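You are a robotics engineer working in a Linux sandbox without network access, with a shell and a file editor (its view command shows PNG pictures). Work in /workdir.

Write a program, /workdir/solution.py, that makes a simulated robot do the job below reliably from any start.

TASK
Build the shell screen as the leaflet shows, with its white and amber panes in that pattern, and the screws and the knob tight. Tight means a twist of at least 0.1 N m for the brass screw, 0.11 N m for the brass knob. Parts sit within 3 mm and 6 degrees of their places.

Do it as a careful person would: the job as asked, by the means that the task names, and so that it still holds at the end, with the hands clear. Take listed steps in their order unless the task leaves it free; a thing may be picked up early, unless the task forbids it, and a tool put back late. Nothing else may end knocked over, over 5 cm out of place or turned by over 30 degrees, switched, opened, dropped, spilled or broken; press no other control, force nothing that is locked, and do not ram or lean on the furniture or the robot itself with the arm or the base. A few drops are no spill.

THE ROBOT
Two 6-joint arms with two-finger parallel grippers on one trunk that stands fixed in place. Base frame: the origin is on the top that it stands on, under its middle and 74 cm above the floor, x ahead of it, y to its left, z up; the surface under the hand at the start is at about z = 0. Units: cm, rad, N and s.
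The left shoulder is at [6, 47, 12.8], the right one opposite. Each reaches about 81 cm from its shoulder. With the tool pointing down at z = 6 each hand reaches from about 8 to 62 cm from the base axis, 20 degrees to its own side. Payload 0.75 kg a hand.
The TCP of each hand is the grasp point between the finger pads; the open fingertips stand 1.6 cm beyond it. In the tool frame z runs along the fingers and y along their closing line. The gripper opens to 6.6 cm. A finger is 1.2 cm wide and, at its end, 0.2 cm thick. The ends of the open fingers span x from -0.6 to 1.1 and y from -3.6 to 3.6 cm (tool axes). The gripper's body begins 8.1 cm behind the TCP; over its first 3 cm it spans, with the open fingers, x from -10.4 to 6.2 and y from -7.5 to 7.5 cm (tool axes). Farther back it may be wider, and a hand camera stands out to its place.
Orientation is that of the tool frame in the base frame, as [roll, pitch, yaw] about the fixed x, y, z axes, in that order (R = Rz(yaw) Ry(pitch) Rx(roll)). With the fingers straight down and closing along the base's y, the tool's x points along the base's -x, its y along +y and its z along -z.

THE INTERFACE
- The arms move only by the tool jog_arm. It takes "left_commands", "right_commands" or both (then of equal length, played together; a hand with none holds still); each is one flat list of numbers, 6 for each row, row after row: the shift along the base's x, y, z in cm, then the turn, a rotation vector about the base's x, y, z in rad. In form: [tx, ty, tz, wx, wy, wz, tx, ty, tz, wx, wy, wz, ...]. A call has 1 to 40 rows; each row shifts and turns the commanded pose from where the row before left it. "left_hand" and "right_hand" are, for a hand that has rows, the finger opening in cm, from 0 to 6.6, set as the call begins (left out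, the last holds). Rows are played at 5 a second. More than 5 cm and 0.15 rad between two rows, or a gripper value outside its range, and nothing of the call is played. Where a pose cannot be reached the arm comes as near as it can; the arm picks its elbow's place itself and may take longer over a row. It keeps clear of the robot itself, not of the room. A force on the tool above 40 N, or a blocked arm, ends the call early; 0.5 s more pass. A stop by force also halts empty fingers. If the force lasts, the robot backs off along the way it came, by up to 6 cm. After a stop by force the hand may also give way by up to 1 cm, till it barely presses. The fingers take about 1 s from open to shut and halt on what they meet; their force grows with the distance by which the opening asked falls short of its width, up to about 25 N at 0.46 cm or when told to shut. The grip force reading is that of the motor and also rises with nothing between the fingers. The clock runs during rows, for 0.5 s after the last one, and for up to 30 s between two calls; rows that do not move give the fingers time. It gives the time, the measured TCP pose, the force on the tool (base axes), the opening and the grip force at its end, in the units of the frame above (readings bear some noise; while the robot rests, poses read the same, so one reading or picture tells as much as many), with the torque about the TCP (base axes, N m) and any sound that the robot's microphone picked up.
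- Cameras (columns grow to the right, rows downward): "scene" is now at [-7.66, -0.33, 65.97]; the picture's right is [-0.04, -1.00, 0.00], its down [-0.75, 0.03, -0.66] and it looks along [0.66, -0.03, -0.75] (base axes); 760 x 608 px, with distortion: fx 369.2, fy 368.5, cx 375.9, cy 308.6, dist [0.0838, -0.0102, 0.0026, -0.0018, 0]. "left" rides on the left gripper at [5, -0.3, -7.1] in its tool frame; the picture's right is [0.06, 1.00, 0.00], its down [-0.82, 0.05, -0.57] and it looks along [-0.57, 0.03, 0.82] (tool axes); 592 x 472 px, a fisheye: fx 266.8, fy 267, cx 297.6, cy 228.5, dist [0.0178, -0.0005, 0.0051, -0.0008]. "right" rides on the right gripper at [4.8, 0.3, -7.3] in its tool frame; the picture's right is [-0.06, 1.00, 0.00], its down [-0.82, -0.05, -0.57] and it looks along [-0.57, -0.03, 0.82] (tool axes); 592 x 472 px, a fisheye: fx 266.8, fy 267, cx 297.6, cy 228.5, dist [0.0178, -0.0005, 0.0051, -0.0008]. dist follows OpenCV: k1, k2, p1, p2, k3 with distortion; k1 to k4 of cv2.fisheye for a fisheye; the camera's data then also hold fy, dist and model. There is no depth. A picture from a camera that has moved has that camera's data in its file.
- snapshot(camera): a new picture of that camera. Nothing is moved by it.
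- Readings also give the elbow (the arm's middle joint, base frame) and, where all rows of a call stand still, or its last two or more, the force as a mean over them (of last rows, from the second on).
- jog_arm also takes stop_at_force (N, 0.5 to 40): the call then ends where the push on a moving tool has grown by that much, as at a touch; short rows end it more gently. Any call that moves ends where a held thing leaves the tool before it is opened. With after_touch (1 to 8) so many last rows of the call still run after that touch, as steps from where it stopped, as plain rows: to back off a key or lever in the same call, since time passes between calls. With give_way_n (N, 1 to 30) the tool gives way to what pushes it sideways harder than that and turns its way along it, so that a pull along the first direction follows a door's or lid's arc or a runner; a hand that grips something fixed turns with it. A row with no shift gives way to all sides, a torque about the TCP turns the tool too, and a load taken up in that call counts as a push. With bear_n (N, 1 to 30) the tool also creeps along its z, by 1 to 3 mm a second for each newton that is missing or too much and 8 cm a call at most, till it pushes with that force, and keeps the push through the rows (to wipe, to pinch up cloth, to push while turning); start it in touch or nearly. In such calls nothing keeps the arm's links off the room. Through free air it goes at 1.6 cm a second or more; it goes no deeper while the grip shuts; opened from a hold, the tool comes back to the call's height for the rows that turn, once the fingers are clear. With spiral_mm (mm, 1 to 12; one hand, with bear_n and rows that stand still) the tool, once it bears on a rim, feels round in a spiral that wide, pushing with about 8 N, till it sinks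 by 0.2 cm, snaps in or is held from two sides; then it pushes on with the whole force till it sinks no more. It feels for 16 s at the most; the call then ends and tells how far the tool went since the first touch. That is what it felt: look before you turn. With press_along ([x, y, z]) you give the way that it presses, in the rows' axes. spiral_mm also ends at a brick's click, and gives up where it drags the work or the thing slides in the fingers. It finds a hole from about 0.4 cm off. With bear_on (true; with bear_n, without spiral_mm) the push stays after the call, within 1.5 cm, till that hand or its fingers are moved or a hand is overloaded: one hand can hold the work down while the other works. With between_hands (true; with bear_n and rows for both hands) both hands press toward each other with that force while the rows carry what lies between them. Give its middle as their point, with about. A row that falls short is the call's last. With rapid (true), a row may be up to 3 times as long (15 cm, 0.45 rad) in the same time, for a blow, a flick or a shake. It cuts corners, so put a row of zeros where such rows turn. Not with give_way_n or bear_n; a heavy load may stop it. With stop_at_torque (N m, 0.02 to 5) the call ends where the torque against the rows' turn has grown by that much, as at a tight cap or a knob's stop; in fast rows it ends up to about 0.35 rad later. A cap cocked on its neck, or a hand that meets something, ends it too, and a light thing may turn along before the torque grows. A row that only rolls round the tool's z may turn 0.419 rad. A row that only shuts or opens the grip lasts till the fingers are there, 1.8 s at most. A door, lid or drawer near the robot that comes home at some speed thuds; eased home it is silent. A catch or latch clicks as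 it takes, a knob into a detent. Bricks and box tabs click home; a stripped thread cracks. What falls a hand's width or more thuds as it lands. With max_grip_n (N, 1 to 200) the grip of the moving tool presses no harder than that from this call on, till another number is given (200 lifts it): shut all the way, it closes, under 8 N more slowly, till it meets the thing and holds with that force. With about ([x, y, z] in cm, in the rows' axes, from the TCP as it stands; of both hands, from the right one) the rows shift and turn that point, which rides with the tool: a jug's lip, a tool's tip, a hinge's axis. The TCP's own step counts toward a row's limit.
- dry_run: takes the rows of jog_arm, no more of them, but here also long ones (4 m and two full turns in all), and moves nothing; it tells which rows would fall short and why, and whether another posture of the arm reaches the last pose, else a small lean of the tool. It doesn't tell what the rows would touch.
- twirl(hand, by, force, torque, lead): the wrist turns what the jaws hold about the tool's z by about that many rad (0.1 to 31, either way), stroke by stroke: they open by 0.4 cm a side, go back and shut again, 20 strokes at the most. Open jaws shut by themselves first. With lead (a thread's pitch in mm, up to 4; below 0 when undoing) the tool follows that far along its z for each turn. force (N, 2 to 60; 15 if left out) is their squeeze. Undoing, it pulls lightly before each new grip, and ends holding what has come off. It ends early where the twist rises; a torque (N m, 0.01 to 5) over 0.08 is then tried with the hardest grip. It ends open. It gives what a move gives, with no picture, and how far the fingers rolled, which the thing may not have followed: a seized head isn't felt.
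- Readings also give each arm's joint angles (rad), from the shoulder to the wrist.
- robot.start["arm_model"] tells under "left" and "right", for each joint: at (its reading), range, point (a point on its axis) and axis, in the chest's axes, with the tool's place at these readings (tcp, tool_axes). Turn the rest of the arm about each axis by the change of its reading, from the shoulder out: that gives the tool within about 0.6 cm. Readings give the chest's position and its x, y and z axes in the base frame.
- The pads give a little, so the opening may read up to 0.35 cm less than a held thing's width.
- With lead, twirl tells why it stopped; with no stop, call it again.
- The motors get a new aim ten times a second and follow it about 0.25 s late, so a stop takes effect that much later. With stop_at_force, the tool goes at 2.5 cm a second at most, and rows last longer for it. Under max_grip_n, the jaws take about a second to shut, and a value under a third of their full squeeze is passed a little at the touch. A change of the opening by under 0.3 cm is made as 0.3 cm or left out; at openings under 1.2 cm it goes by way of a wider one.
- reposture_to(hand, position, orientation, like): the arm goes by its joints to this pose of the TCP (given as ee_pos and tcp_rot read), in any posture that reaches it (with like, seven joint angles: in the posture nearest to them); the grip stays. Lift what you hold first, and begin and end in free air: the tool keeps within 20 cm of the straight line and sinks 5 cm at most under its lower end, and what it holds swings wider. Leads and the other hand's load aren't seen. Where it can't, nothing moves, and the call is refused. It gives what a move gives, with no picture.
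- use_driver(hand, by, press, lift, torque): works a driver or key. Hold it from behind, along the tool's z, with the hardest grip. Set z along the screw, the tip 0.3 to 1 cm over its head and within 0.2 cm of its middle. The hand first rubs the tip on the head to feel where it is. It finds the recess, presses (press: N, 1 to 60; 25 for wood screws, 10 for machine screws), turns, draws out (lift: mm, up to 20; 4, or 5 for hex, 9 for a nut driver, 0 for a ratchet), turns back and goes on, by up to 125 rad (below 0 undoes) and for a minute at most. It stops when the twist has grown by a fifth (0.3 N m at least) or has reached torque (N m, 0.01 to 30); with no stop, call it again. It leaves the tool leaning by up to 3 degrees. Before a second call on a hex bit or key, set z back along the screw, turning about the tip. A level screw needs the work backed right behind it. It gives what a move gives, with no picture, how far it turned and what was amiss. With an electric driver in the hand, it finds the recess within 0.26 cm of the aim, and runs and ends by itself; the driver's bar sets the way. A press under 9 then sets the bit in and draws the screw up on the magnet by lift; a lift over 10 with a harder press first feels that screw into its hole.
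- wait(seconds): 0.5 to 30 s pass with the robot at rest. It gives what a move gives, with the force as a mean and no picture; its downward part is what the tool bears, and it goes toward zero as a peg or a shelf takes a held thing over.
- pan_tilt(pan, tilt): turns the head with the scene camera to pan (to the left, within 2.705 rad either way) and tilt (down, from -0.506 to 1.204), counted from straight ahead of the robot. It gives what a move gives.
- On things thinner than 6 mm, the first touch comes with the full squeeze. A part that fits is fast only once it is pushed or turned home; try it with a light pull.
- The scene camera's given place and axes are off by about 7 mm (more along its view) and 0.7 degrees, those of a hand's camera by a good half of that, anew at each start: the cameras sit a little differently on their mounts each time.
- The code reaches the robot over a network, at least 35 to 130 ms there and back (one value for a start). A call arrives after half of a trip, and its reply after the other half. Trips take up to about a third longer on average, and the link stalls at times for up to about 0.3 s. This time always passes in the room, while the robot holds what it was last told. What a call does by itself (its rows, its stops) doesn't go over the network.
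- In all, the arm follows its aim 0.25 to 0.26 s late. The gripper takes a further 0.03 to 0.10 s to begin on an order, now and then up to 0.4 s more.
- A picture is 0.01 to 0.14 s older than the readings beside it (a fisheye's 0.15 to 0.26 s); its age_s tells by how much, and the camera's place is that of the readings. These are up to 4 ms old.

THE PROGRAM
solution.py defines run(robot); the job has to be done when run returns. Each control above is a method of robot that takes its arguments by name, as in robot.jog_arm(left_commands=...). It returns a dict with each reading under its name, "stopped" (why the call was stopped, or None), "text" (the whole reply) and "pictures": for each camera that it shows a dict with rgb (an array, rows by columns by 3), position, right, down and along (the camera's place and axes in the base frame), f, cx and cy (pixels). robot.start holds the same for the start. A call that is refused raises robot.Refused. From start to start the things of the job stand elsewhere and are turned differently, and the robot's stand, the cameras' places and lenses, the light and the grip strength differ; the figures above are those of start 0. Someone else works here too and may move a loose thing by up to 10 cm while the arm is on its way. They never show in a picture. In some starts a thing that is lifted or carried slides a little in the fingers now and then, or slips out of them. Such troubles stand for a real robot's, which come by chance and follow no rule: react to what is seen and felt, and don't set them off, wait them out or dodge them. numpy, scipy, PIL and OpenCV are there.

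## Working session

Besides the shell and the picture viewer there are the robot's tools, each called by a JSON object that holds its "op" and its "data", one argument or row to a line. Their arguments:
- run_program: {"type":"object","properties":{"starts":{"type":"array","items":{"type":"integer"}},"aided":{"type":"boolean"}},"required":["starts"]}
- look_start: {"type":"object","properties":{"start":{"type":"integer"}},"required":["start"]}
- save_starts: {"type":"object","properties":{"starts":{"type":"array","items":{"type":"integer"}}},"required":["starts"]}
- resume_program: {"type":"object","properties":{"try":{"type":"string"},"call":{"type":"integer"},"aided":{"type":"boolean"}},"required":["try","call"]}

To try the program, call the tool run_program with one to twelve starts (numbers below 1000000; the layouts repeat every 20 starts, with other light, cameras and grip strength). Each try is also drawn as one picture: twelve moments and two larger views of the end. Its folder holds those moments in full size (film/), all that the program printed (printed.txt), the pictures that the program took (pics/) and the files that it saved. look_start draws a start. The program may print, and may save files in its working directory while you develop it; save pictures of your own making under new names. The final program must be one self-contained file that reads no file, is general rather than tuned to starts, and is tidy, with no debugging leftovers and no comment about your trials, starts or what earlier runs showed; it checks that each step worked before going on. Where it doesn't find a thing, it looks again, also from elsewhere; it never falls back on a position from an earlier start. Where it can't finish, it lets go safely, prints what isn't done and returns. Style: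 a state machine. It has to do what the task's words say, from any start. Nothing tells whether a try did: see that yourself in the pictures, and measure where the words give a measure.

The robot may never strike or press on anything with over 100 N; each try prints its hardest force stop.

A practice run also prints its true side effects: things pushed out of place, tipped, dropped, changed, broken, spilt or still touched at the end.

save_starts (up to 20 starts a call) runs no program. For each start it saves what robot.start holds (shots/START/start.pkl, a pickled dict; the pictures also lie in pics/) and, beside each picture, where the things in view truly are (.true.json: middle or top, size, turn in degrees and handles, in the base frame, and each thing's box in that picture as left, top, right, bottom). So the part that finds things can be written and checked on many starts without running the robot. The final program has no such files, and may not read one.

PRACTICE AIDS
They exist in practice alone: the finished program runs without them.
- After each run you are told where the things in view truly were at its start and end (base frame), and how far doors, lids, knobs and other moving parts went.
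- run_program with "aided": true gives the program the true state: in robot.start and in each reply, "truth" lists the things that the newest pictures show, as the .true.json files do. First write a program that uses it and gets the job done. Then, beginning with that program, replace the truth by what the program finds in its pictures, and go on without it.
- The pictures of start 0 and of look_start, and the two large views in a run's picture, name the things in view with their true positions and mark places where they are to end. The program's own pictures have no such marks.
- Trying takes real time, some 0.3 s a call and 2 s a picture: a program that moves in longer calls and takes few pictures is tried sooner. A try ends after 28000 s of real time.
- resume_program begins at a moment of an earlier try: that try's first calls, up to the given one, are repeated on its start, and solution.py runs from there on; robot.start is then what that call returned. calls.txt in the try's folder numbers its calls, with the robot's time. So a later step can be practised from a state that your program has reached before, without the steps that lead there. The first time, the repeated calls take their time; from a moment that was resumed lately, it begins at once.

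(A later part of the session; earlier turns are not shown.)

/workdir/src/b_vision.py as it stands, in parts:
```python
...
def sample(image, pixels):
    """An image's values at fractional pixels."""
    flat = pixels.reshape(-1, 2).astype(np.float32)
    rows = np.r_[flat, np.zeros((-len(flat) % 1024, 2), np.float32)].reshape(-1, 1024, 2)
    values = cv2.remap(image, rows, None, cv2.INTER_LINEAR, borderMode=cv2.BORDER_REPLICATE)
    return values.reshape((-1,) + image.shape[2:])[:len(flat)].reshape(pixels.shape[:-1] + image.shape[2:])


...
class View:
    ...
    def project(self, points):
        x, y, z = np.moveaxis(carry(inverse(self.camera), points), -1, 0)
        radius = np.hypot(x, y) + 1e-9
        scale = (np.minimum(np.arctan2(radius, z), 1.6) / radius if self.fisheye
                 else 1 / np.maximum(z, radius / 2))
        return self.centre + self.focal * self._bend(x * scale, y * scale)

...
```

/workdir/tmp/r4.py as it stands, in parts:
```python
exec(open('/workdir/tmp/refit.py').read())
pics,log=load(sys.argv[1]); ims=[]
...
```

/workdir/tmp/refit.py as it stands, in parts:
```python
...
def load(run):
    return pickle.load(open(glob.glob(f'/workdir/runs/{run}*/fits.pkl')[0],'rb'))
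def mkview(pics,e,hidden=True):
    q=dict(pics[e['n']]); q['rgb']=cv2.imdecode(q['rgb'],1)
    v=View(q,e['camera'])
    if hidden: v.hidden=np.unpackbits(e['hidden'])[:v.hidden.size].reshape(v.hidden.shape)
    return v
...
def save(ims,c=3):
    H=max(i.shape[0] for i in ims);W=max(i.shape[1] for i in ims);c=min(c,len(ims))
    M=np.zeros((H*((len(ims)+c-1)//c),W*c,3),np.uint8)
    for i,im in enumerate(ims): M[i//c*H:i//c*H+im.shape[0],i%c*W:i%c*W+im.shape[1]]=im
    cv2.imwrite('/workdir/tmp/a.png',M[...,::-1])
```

{"op": "resume_program", "data": {
  "try": "024_start0",
  "call": 687,
  "aided": true
}}

```text
start 0: the program ran to its end; ended at 1474 s after 85 calls; force stops 0; side effects: none; picture: runs/026_start0/film.png
truly, at the start (base frame, cm): screen frame middle [34.3, 2.7, 8.4], turned -4.0 degrees; white pane middle [24.2, 33.4, 3.4], turned -100.0 degrees; amber pane middle [36.1, 31.3, 3.4], turned -100.0 degrees; white pane middle [28.2, 32.7, 3.4], turned -100.0 degrees; amber pane middle [40.0, 30.6, 3.4], turned -100.0 degrees; white pane middle [32.1, 32.0, 3.4], turned -100.0 degrees; amber pane middle [43.9, 29.9, 3.4], turned -100.0 degrees; grooved post middle [26.2, 21.9, 8.3], turned -100.0 degrees; grooved post middle [38.0, 19.8, 8.3], turned -100.0 degrees; cross bar middle [35.1, -28.7, 1.2], turned -94.0 degrees; cross bar middle [30.3, -28.1, 1.2], turned -103.0 degrees; cross bar middle [25.6, -27.4, 1.2], turned -96.0 degrees; top rail middle [34.0, -21.7, 1.9], turned -8.0 degrees; brass screw middle [41.7, -35.8, 1.4], turned -98.0 degrees; brass screw middle [41.3, -39.3, 1.4], turned -98.0 degrees; brass knob middle [42.0, -29.6, 1.8], turned -98.0 degrees
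truly, at the end (base frame, cm): screen frame middle [23.6, -3.0, 8.4], turned -8.0 degrees; white pane middle [17.0, -2.1, 6.0], turned -8.0 degrees; amber pane middle [23.6, -3.0, 6.0], turned -8.0 degrees; white pane middle [30.3, -3.9, 6.0], turned -9.0 degrees; amber pane middle [17.1, -2.0, 13.6], turned -7.0 degrees; white pane middle [23.6, -3.0, 13.6], turned -8.0 degrees; amber pane middle [30.2, -3.9, 13.6], turned -9.0 degrees; grooved post middle [20.3, -2.5, 8.9], turned -8.0 degrees; grooved post middle [26.9, -3.5, 8.9], turned -8.0 degrees; cross bar middle [30.3, -3.9, 9.8], turned 171.0 degrees; cross bar middle [17.1, -2.1, 9.8], turned 172.0 degrees; cross bar middle [23.6, -3.0, 9.8], turned 172.0 degrees; top rail middle [23.7, -3.0, 17.6], turned -8.0 degrees; brass screw middle [13.2, -1.5, 17.2], turned 157.0 degrees; brass screw middle [41.2, -39.3, 1.4], turned -98.0 degrees; brass knob middle [23.7, -3.0, 19.6], turned -55.0 degrees
0, 2.4] w 2.46 24.9 roll -0.634
  ROLL 0.8 {} rolled 0.785 1447.6 (23.67,-2.78,20.15|0.1,-0.4,60.1) Tz 0.016 F [3.1, 7.9, 4.7] w 2.46 25.3 roll 0.154
  ROLL 0.8 {} rolled 0.796 1449.0 (23.68,-2.78,20.15|0.7,-0.2,14.3) Tz 0.062 F [4.0, 9.0, 10.6] w 2.46 25.0 roll 0.949
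  ROLL 0.8 {} rolled 0.802 1450.4 (23.68,-2.80,20.14|0.7,0.5,-31.6) Tz 0.002 F [1.7, 3.6, 2.9] w 2.46 25.2 roll 1.752
  ROLL 0.8 {} rolled 0.803 1451.9 (23.65,-2.75,20.12|0.3,0.9,-77.6) Tz 0.138 F [4.2, 10.0, 9.5] w 2.46 25.1 roll 2.553
   #758 fit 34 score 0.75 at (23.64,-2.85,-0.05|-0.5,0.0,-9.6) moved [-0.01 0.01 -0.04|-0.4 0.0 -1.4] sd [0.01 0.01 0.01|0.0 0.1 0.0]
   TRUTH [([23.7, -2.9, 19.7], [2.6, 2.6, 2.8], -33.0, 0)]
  ROLL 0.1 {} rolled 0.101 1453.6 (23.67,-2.65,20.15|0.6,1.2,-83.2) Tz 0.041 F [3.7, 9.5, 6.1] w 2.46 25.1 roll 2.655
   #760 fit 34 score 0.78 at (23.72,-2.61,0.03|-0.1,-0.0,-8.4) moved [0.01 -0.01 0.04|0.0 -0.0 1.3] sd [0.01 0.01 0.01|0.0 0.1 0.0]
   TRUTH [([23.7, -2.9, 19.7], [2.6, 2.6, 2.8], -38.0, 0)]
  ROLL 0.1 {} rolled 0.097 1455.1 (23.68,-2.64,20.11|0.5,1.3,-88.7) Tz 0.073 F [0.0, -2.5, 0.6] w 2.46 25.0 roll 2.752
   #762 fit 34 score 0.78 at (23.73,-2.59,0.01|-0.0,-0.0,-8.3) moved [0.01 0.01 0.01|0.0 -0.0 0.1] sd [0.01 0.01 0.01|0.0 0.1 0.0]
   TRUTH [([23.7, -2.9, 19.7], [2.6, 2.6, 2.8], -44.0, 0)]
  ROLL 0.1 {} rolled 0.106 1456.5 (23.68,-2.65,20.10|0.4,1.3,-94.8) Tz 0.048 F [-2.1, -3.3, 0.5] w 2.46 24.8 roll 2.857
   #764 fit 34 score 0.77 at (23.71,-2.61,-0.01|-0.1,-0.0,-8.3) moved [-0.02 -0.01 -0.00|-0.0 0.0 0.0] sd [0.01 0.01 0.01|0.0 0.1 0.0]
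   TRUTH [([23.7, -2.9, 19.7], [2.6, 2.6, 2.8], -50.0, 0)]
  ROLL 0.1 {} rolled 0.097 1458.0 (23.68,-2.65,20.11|0.4,1.4,-100.3) Tz 0.070 F [-1.4, -3.2, 0.0] w 2.46 25.1 roll 2.953
   #766 fit 34 score 0.78 at (23.74,-2.60,0.00|-0.1,-0.0,-8.3) moved [0.03 0.01 0.01|-0.0 -0.0 -0.0] sd [0.01 0.01 0.01|0.0 0.1 0.0]
   TRUTH [([23.7, -2.9, 19.7], [2.6, 2.6, 2.8], -55.0, 0)]
   #768 fit 34 score 0.76 at (23.75,-2.60,0.02|0.1,-0.1,-8.2) moved [0.01 -0.01 0.03|0.2 -0.0 0.1] sd [0.01 0.01 0.01|0.0 0.1 0.0]
   TRUTH [([23.7, -3.0, 19.6], [2.6, 2.6, 2.8], -55.0, 0)]
   #769 right -> (23.76,-2.70,24.20|0.3,1.3,-100.6) err [-0.14 -0.04 0.15|0.6 -0.4 -0.1] F [-0.7, -4.2, -2.3] w 3.57 
   #770 right -> (22.00,-31.00,26.00|0.0,-0.0,34.4) err [0.07 0.05 -0.15|0.4 0.0 -0.2] F [3.5, 1.5, 1.9] w 6.55 
   #771 left -> (25.99,13.13,23.97|0.0,-37.3,-98.3) err [0.03 0.09 -0.12|0.3 -0.1 -0.2] F [-1.6, 1.7, -4.1] w 6.57 
calls 772 real 225
```

```bash
cd /workdir && cat runs/026*/printed.txt | cut -c1-190 | grep -v " -> " | grep -v "fit 34 score 0.[6789]" | head -170
```

```text
== #687 t=1312 FASTEN step 12 screw frame (23.80,-2.75,0.00|0.0,0.0,-8.3)
   TRUTH [([13.2, -1.5, 17.2], [1.1, 1.1, 2.0], 157.0, 0)]
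[([28.6, -35.9, 2.1], [9.5, 3.6, 3.3], -8.0, 0)] [([42.0, -29.6, 1.8], [2.6, 2.6, 2.8], -98.0, 0)]
[([28.6, -35.9, 2.1], [9.5, 3.6, 3.3], -8.0, 0)] [([42.0, -29.6, 1.8], [2.6, 2.6, 2.8], -98.0, 0)]
[([28.6, -35.9, 2.1], [9.5, 3.6, 3.3], -8.0, 0)] [([42.0, -29.6, 1.8], [2.6, 2.6, 2.8], -98.0, 0)]
[([28.6, -35.9, 2.1], [9.5, 3.6, 3.3], -8.0, 0)] [([42.0, -29.6, 1.8], [2.6, 2.6, 2.8], -98.0, 0)]
[([28.6, -35.9, 2.1], [9.5, 3.6, 3.3], -8.0, 0)] [([42.0, -29.6, 1.8], [2.6, 2.6, 2.8], -98.0, 0)]
[([28.6, -35.9, 2.1], [9.5, 3.6, 3.3], -8.0, 0)] [([42.0, -29.6, 1.8], [2.6, 2.6, 2.8], -98.0, 0)]
== #703 t=1362 FIND step 14 knob frame (23.77,-2.76,0.00|-0.0,-0.0,-8.1)
   #706 fit KNOB score 0.72 at (42.17,-29.47,0.49|0.0,-0.1,25.2) moved [0.21 0.00 0.07|0.0 -0.1 -0.6] sd [0.04 0.02 0.07|0.5 0.5 3.6]
== #706 t=1367 GRASP step 14 knob frame (23.77,-2.76,0.00|-0.0,-0.0,-8.1)
   #708 fit KNOB score 0.66 at (42.18,-29.49,0.61|-0.0,-0.3,26.0) moved [0.01 -0.02 0.12|-0.0 -0.3 0.1] sd [0.03 0.02 0.06|0.5 0.5 1.6]
   #714 fit KNOB score 0.80 at (42.00,-29.55,4.60|-0.1,-1.5,26.1) moved [-0.01 -0.00 0.17|-0.1 -1.9 -0.0] sd [0.02 0.02 0.04|0.6 0.5 0.6]
== #714 t=1380 CARRY step 14 knob frame (23.77,-2.76,0.00|-0.0,-0.0,-8.1)
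   #717 fit KNOB score 0.62 at (23.66,-2.59,20.60|0.5,-1.2,-8.3) moved [-0.03 0.00 0.03|-0.0 -1.5 -0.0] sd [0.02 0.02 0.05|0.6 0.6 0.6]
   seen right [-0.12  0.19 20.6 ] [ 0.51 -1.18 -0.06]
   #718 fit KNOB score 0.49 at (23.67,-2.61,20.48|0.4,-1.0,-8.2) moved [0.03 0.00 -0.11|0.0 0.2 0.0] sd [0.03 0.03 0.04|0.6 0.6 0.6]
   seen left [-0.07  0.2  20.49] [ 0.51 -0.95 -0.06]
   TRUTH [([23.7, -2.9, 19.9], [2.6, 2.6, 2.8], -132.0, 1)]
PECK [-0.14  0.04 18.56]
   TRUTH [([23.6, -3.0, 19.8], [2.6, 2.6, 2.8], -133.0, 1)]
PUSH [-0.32 -0.   18.44]
  ROLL 1.2 {} rolled 1.190 1403.8 (23.57,-2.80,20.23|0.2,0.7,-76.4) Tz 0.010 F [3.0, 9.7, 7.2] w 2.52 24.9 roll 2.534
   TRUTH [([23.6, -3.1, 19.8], [2.6, 2.6, 2.8], 159.0, 1)]
   TRUTH [([23.6, -3.0, 19.8], [2.6, 2.6, 2.8], 159.0, 0)]
  ROLL -3.2 {} rolled -3.179 1409.2 (23.54,-3.01,20.33|-0.0,-0.2,105.5) Tz 0.008 F [-2.5, -8.9, -4.2] w 3.61 0.0 roll -0.641
GRIP 0 1413.5 (23.63,-2.90,20.22|-0.3,-0.2,106.2) Tz 0.047 F [-2.7, -8.3, 0.7] w 2.5 25.1 roll -0.651
  ROLL 0.8 {} rolled 0.788 1414.9 (23.60,-2.86,20.18|-0.3,-0.4,61.1) Tz -0.002 F [3.8, 8.8, 5.6] w 2.5 25.5 roll 0.136
  ROLL 0.8 {} rolled 0.803 1416.3 (23.56,-2.86,20.15|0.2,-0.3,15.1) Tz 0.078 F [3.5, 8.1, 3.5] w 2.5 25.2 roll 0.939
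  ROLL 0.8 {} rolled 0.799 1417.7 (23.56,-2.86,20.14|0.5,0.1,-30.7) Tz 0.048 F [5.5, 11.9, 8.1] w 2.5 25.0 roll 1.738
  ROLL 0.8 {} rolled 0.800 1419.2 (23.59,-2.85,20.13|0.3,0.5,-76.6) Tz 0.044 F [6.6, 12.9, 9.3] w 2.5 25.1 roll 2.538
   TRUTH [([23.7, -3.0, 19.7], [2.6, 2.6, 2.8], -24.0, 0)]
  ROLL -3.2 {} rolled -3.184 1424.0 (23.60,-3.03,20.19|-0.4,-0.1,105.5) Tz -0.031 F [-1.0, -3.1, -2.9] w 3.59 0.1 roll -0.639
GRIP 1 1431.4 (23.61,-2.75,20.10|-0.1,-0.1,105.5) Tz 0.047 F [-3.2, -9.3, -0.9] w 2.5 25.1 roll -0.637
  ROLL 0.8 {} rolled 0.790 1432.8 (23.58,-2.73,20.10|0.1,-0.2,60.2) Tz 0.023 F [2.5, 6.6, 2.9] w 2.5 25.0 roll 0.152
  ROLL 0.8 {} rolled 0.806 1434.2 (23.63,-2.73,20.06|0.2,-0.1,14.0) Tz 0.010 F [3.2, 6.6, 8.0] w 2.48 24.5 roll 0.956
  ROLL 0.8 {} rolled 0.795 1435.7 (23.62,-2.74,20.07|0.4,0.1,-31.5) Tz 0.058 F [2.0, 5.6, 5.6] w 2.48 25.2 roll 1.752
  ROLL 0.8 {} rolled 0.803 1437.1 (23.58,-2.73,20.06|0.2,0.4,-77.5) Tz 0.045 F [-0.5, -0.7, 1.3] w 2.48 24.8 roll 2.555
   TRUTH [([23.6, -3.0, 19.7], [2.6, 2.6, 2.8], 150.0, 0)]
  ROLL -3.2 {} rolled -3.187 1442.1 (23.53,-2.87,20.16|0.0,-0.2,104.9) Tz -0.019 F [-0.6, -1.7, -1.0] w 3.57 0.0 roll -0.628
GRIP 2 1446.1 (23.62,-2.76,20.15|-0.3,-0.4,105.1) Tz -0.029 F [2.3, 7.0, 2.4] w 2.46 24.9 roll -0.634
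  ROLL 0.8 {} rolled 0.785 1447.6 (23.67,-2.78,20.15|0.1,-0.4,60.1) Tz 0.016 F [3.1, 7.9, 4.7] w 2.46 25.3 roll 0.154
  ROLL 0.8 {} rolled 0.796 1449.0 (23.68,-2.78,20.15|0.7,-0.2,14.3) Tz 0.062 F [4.0, 9.0, 10.6] w 2.46 25.0 roll 0.949
  ROLL 0.8 {} rolled 0.802 1450.4 (23.68,-2.80,20.14|0.7,0.5,-31.6) Tz 0.002 F [1.7, 3.6, 2.9] w 2.46 25.2 roll 1.752
  ROLL 0.8 {} rolled 0.803 1451.9 (23.65,-2.75,20.12|0.3,0.9,-77.6) Tz 0.138 F [4.2, 10.0, 9.5] w 2.46 25.1 roll 2.553
   TRUTH [([23.7, -2.9, 19.7], [2.6, 2.6, 2.8], -33.0, 0)]
  ROLL 0.1 {} rolled 0.101 1453.6 (23.67,-2.65,20.15|0.6,1.2,-83.2) Tz 0.041 F [3.7, 9.5, 6.1] w 2.46 25.1 roll 2.655
   TRUTH [([23.7, -2.9, 19.7], [2.6, 2.6, 2.8], -38.0, 0)]
  ROLL 0.1 {} rolled 0.097 1455.1 (23.68,-2.64,20.11|0.5,1.3,-88.7) Tz 0.073 F [0.0, -2.5, 0.6] w 2.46 25.0 roll 2.752
   TRUTH [([23.7, -2.9, 19.7], [2.6, 2.6, 2.8], -44.0, 0)]
  ROLL 0.1 {} rolled 0.106 1456.5 (23.68,-2.65,20.10|0.4,1.3,-94.8) Tz 0.048 F [-2.1, -3.3, 0.5] w 2.46 24.8 roll 2.857
   TRUTH [([23.7, -2.9, 19.7], [2.6, 2.6, 2.8], -50.0, 0)]
  ROLL 0.1 {} rolled 0.097 1458.0 (23.68,-2.65,20.11|0.4,1.4,-100.3) Tz 0.070 F [-1.4, -3.2, 0.0] w 2.46 25.1 roll 2.953
   TRUTH [([23.7, -2.9, 19.7], [2.6, 2.6, 2.8], -55.0, 0)]
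   TRUTH [([23.7, -3.0, 19.6], [2.6, 2.6, 2.8], -55.0, 0)]
calls 772 real 225
```

```bash
cd /workdir && python3 - <<'E'
import pickle,glob
pics,log=pickle.load(open(glob.glob('runs/026*/fits.pkl')[0],'rb')); print(sorted(pics))
E
python3 tmp/fv.py 026 691 693 695 697 699 701 -z 1.1 -c 3 --raw -g 1.2
```

```text
[688, 691, 693, 695, 698, 700, 702, 704, 706, 708, 714, 717, 718, 721, 722, 724, 725, 728, 730, 739, 750, 758, 760, 762, 764, 766, 768, 772]Traceback (most recent call last):
  File "/workdir/tmp/fv.py", line 8, in <module>
    q=pics[n]; im=cv2.imdecode(q["rgb"],1).copy(); h,w=im.shape[:2]; fish=q['model']=='fisheye'
      ~~~~^^^
KeyError: 697
```

View /workdir/tmp/a.png

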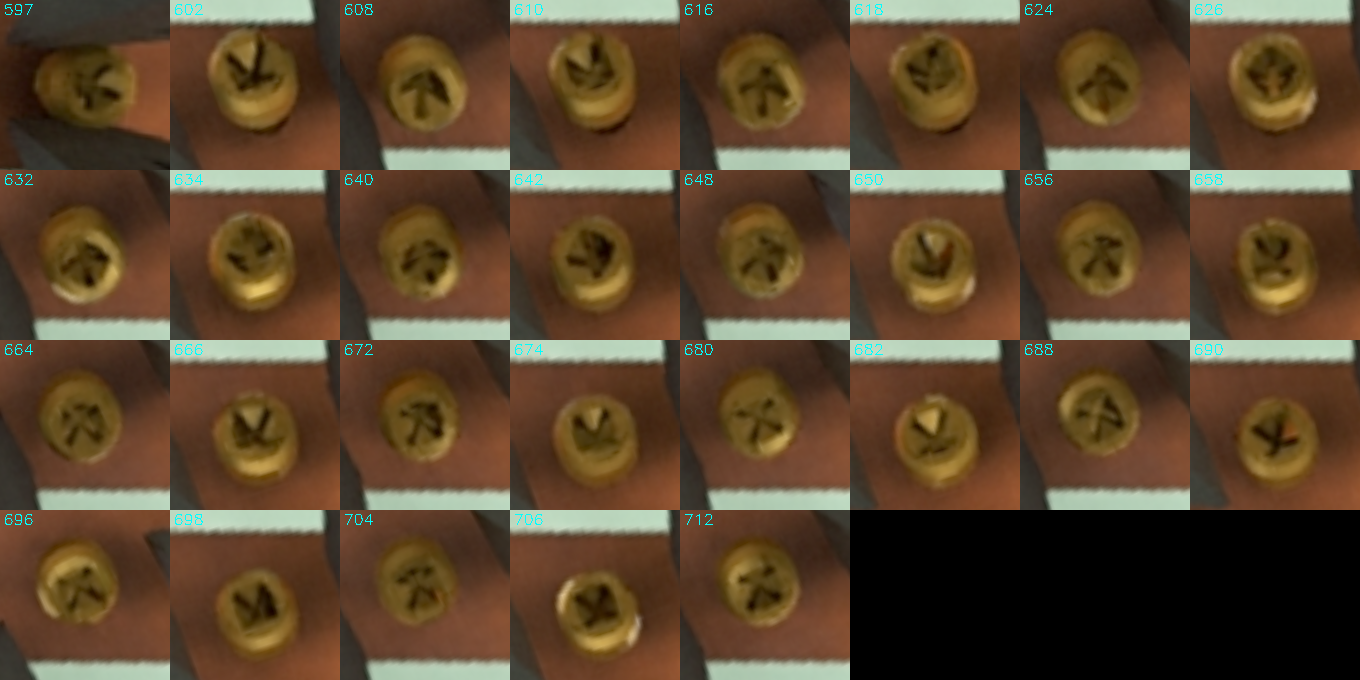

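```bash
cd /workdir && python3 tmp/fv.py 026 691 693 695 698 700 702 -z 1.1 -c 3 --raw -g 1.2
```

```text
(no output)
```

View /workdir/tmp/a.png

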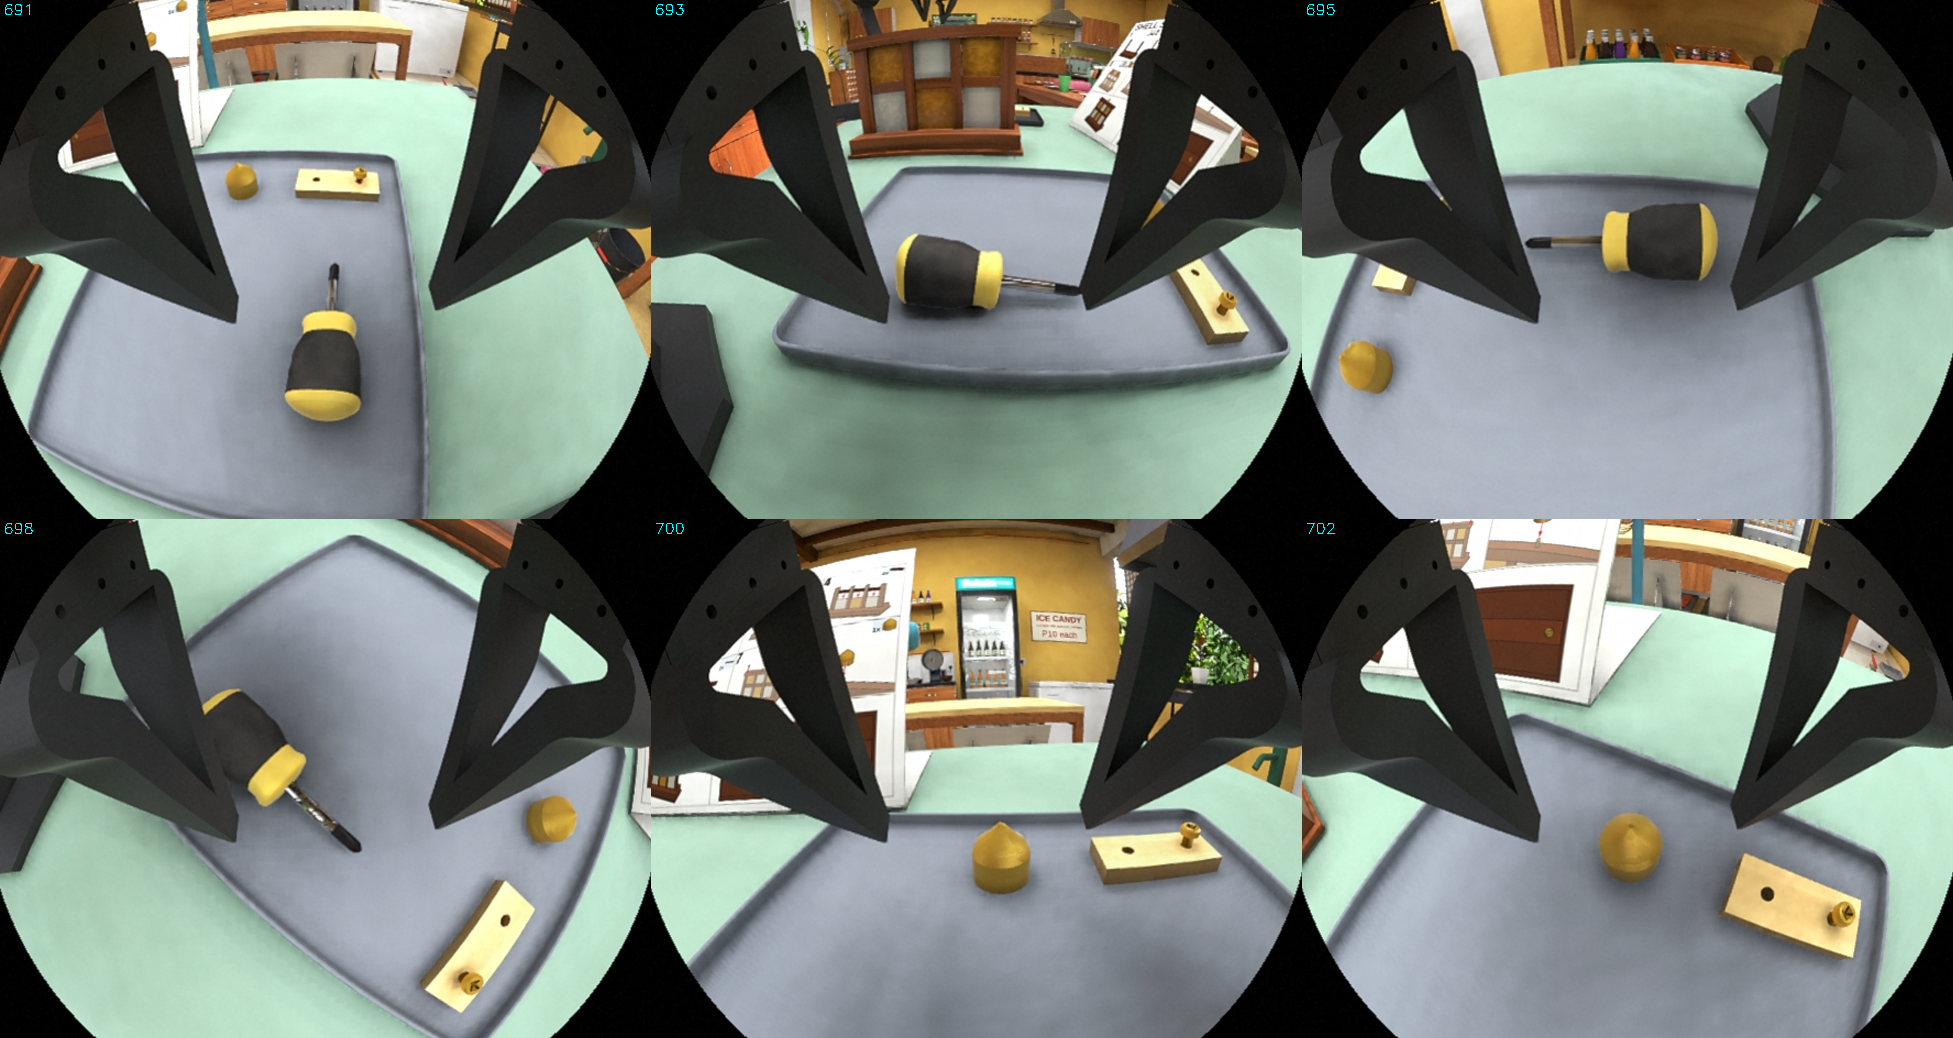

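```bash
cd /workdir && cat > tmp/r5.py <<'E'
exec(open('/workdir/tmp/refit.py').read())
pics,log=load('026'); ims=[]
def rect(n,origin,axis,lo,hi,half,S=70):
    v=mkview(pics,dict(n=n,camera=pics[n]['camera']),False)
    eye=v.camera[:3,3]; side=np.cross(axis,eye-origin); side/=np.linalg.norm(side)
    a,b=np.meshgrid(np.arange(lo,hi,1/S),np.arange(-half,half,1/S))
    im=sample(v.rgb,v.project(origin+a[...,None]*axis+b[...,None]*side))
    im=np.ascontiguousarray((255*(np.clip(im,0,255)/255)**.7).astype(np.uint8))
    for k in range(int(np.ceil(lo)),int(hi)+1):
        x=int((k-lo)*S); im[::3,min(x,im.shape[1]-1)]=(255,0,0); cv2.putText(im,str(k),(x+2,12),0,.4,(255,0,0),1)
    for k in range(-int(half),int(half)+1): im[int((k+half)*S),::3]=(255,0,0)
    print(n,'dist',np.linalg.norm(eye-origin),'along',(eye-origin)@axis)
    return im
o=np.array([28.7,-35.75,2.2]); ax=np.array([np.cos(-.14),np.sin(-.14),0])
for n in (693,695,698,691): ims.append(rect(n,o,ax,-5.5,5.5,2.4,80))
ims.append(rect(700,np.array([42.1,-29.5,.6]),np.array([0,0,1.]),-1.5,4,2.4,80))
ims.append(rect(691,np.array([42.1,-29.5,.6]),np.array([0,0,1.]),-1.5,4,2.4,80))
save(ims,2)
E
python3 tmp/r5.py
```

```text
693 dist 14.475591062707645 along 0.4009956606319999
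695 dist 13.842602939354471 along -1.1009525533829638
698 dist 12.785741695527147 along 3.2379363067984057
691 dist 15.336977331723295 along -6.367654835091392
700 dist 13.888590947527074 along 8.486073241750852
691 dist 25.74767251054829 along 15.550399636098804
```

View /workdir/tmp/a.png

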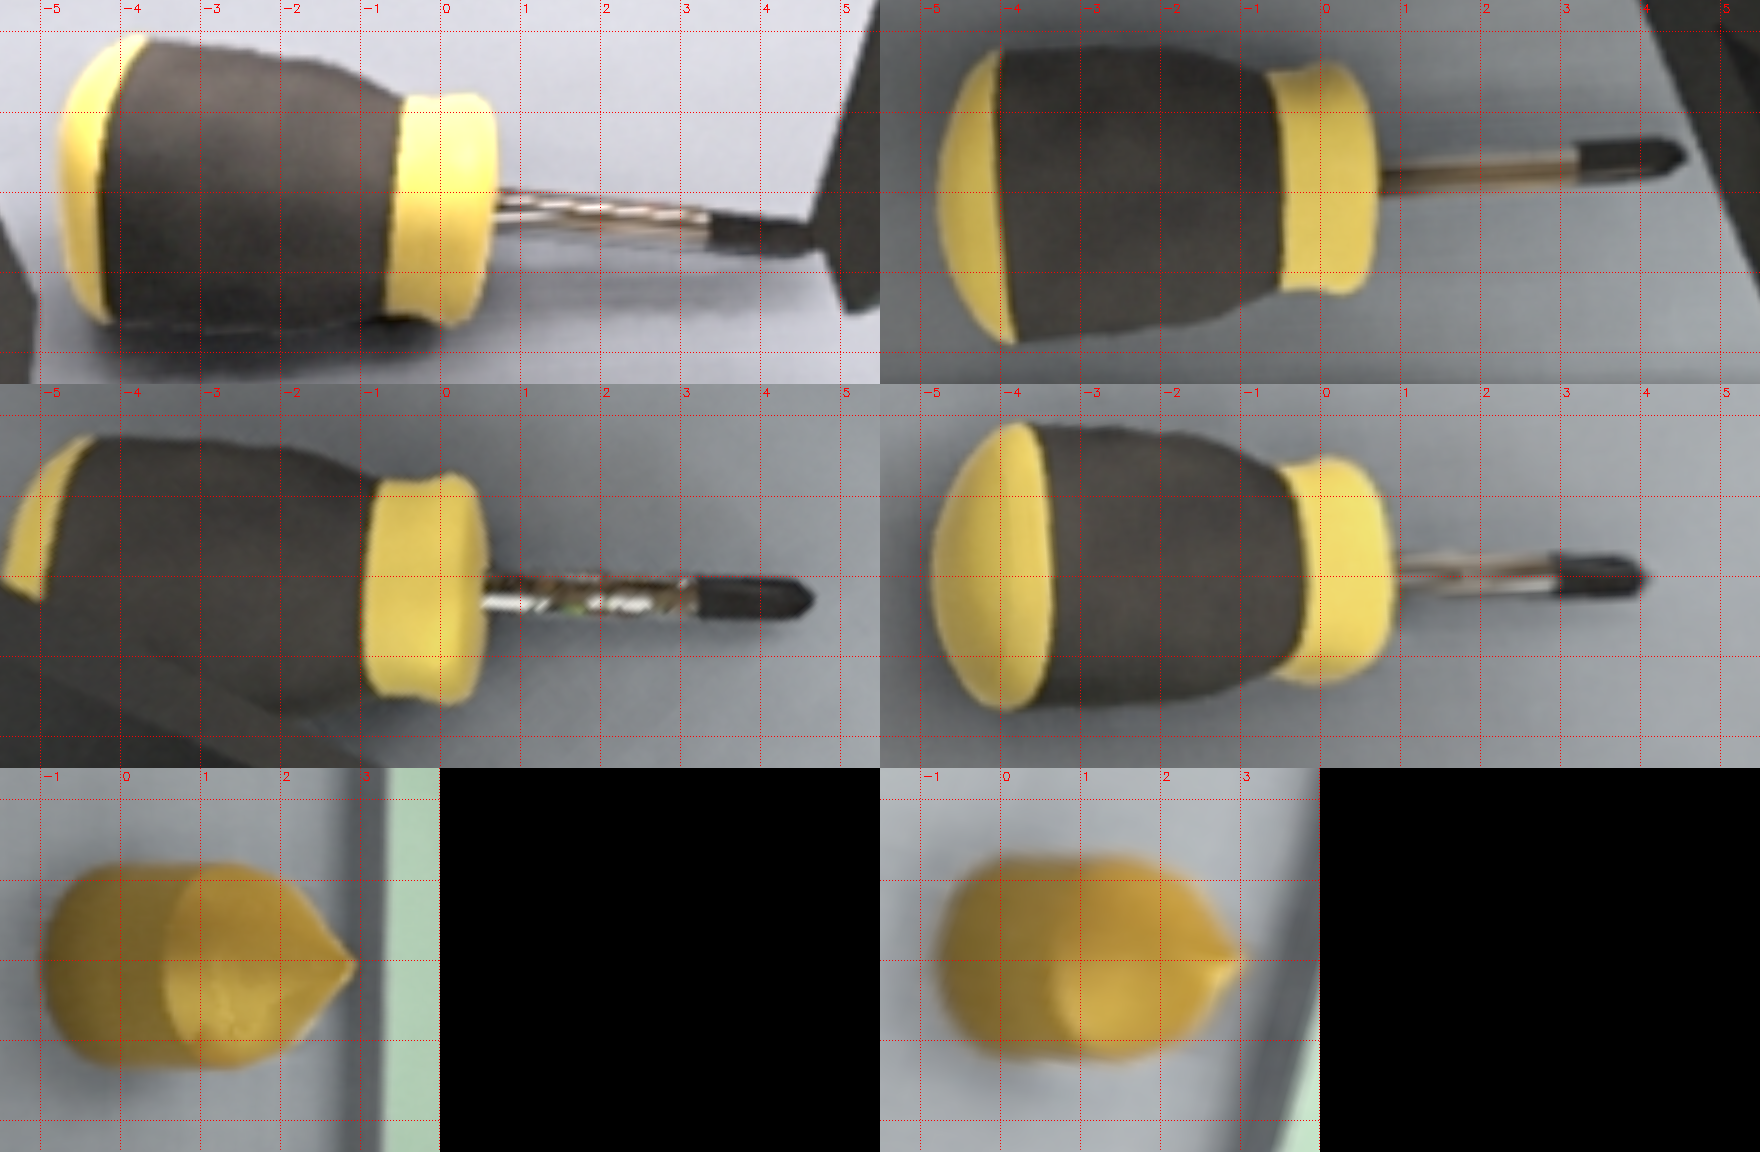

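```bash
cd /workdir && wc -l src/*.py *.py && cat build.py
```

```text
   217 src/a_base.py
   257 src/b_vision.py
   302 src/c_arm.py
   393 src/d_job.py
    54 src/dev.py
    25 src/t_search.py
    24 src/t_tow.py
    38 src/x1.py
    49 src/x2.py
    77 src/x3.py
    27 src/x4.py
    13 build.py
  1353 solution.py
  2829 total
#!/usr/bin/env python3
"""build.py [-u UNTIL] [-r RUN CALL] [-x extra.py] [-f]"""
import argparse,pickle,base64,zlib,glob
p=argparse.ArgumentParser();p.add_argument('-u',type=int,default=99);p.add_argument('-r',nargs=2);p.add_argument('-x');p.add_argument('-f',action='store_true');a=p.parse_args()
rd=lambda f:open('/workdir/src/'+f).read()
s='\n\n'.join(rd(f).rstrip('\n')+'\n' for f in ['a_base.py','b_vision.py','c_arm.py','d_job.py'])
if not a.f:
    res=None
    if a.r:
        st=pickle.load(open(glob.glob(f'/workdir/runs/{a.r[0]}*/states.pkl')[0],'rb')); n,b=st[int(a.r[1])]
        res=(int(a.r[1]),n,base64.b64encode(zlib.compress(b)).decode()); print('resume at',n)
    s+=rd('dev.py')+f'_UNTIL = {a.u}\n_RESUME = {res!r}\n'+rd('x2.py')+(rd(a.x) if a.x else '')
open('/workdir/solution.py','w').write(s); compile(s,'solution.py','exec')
```

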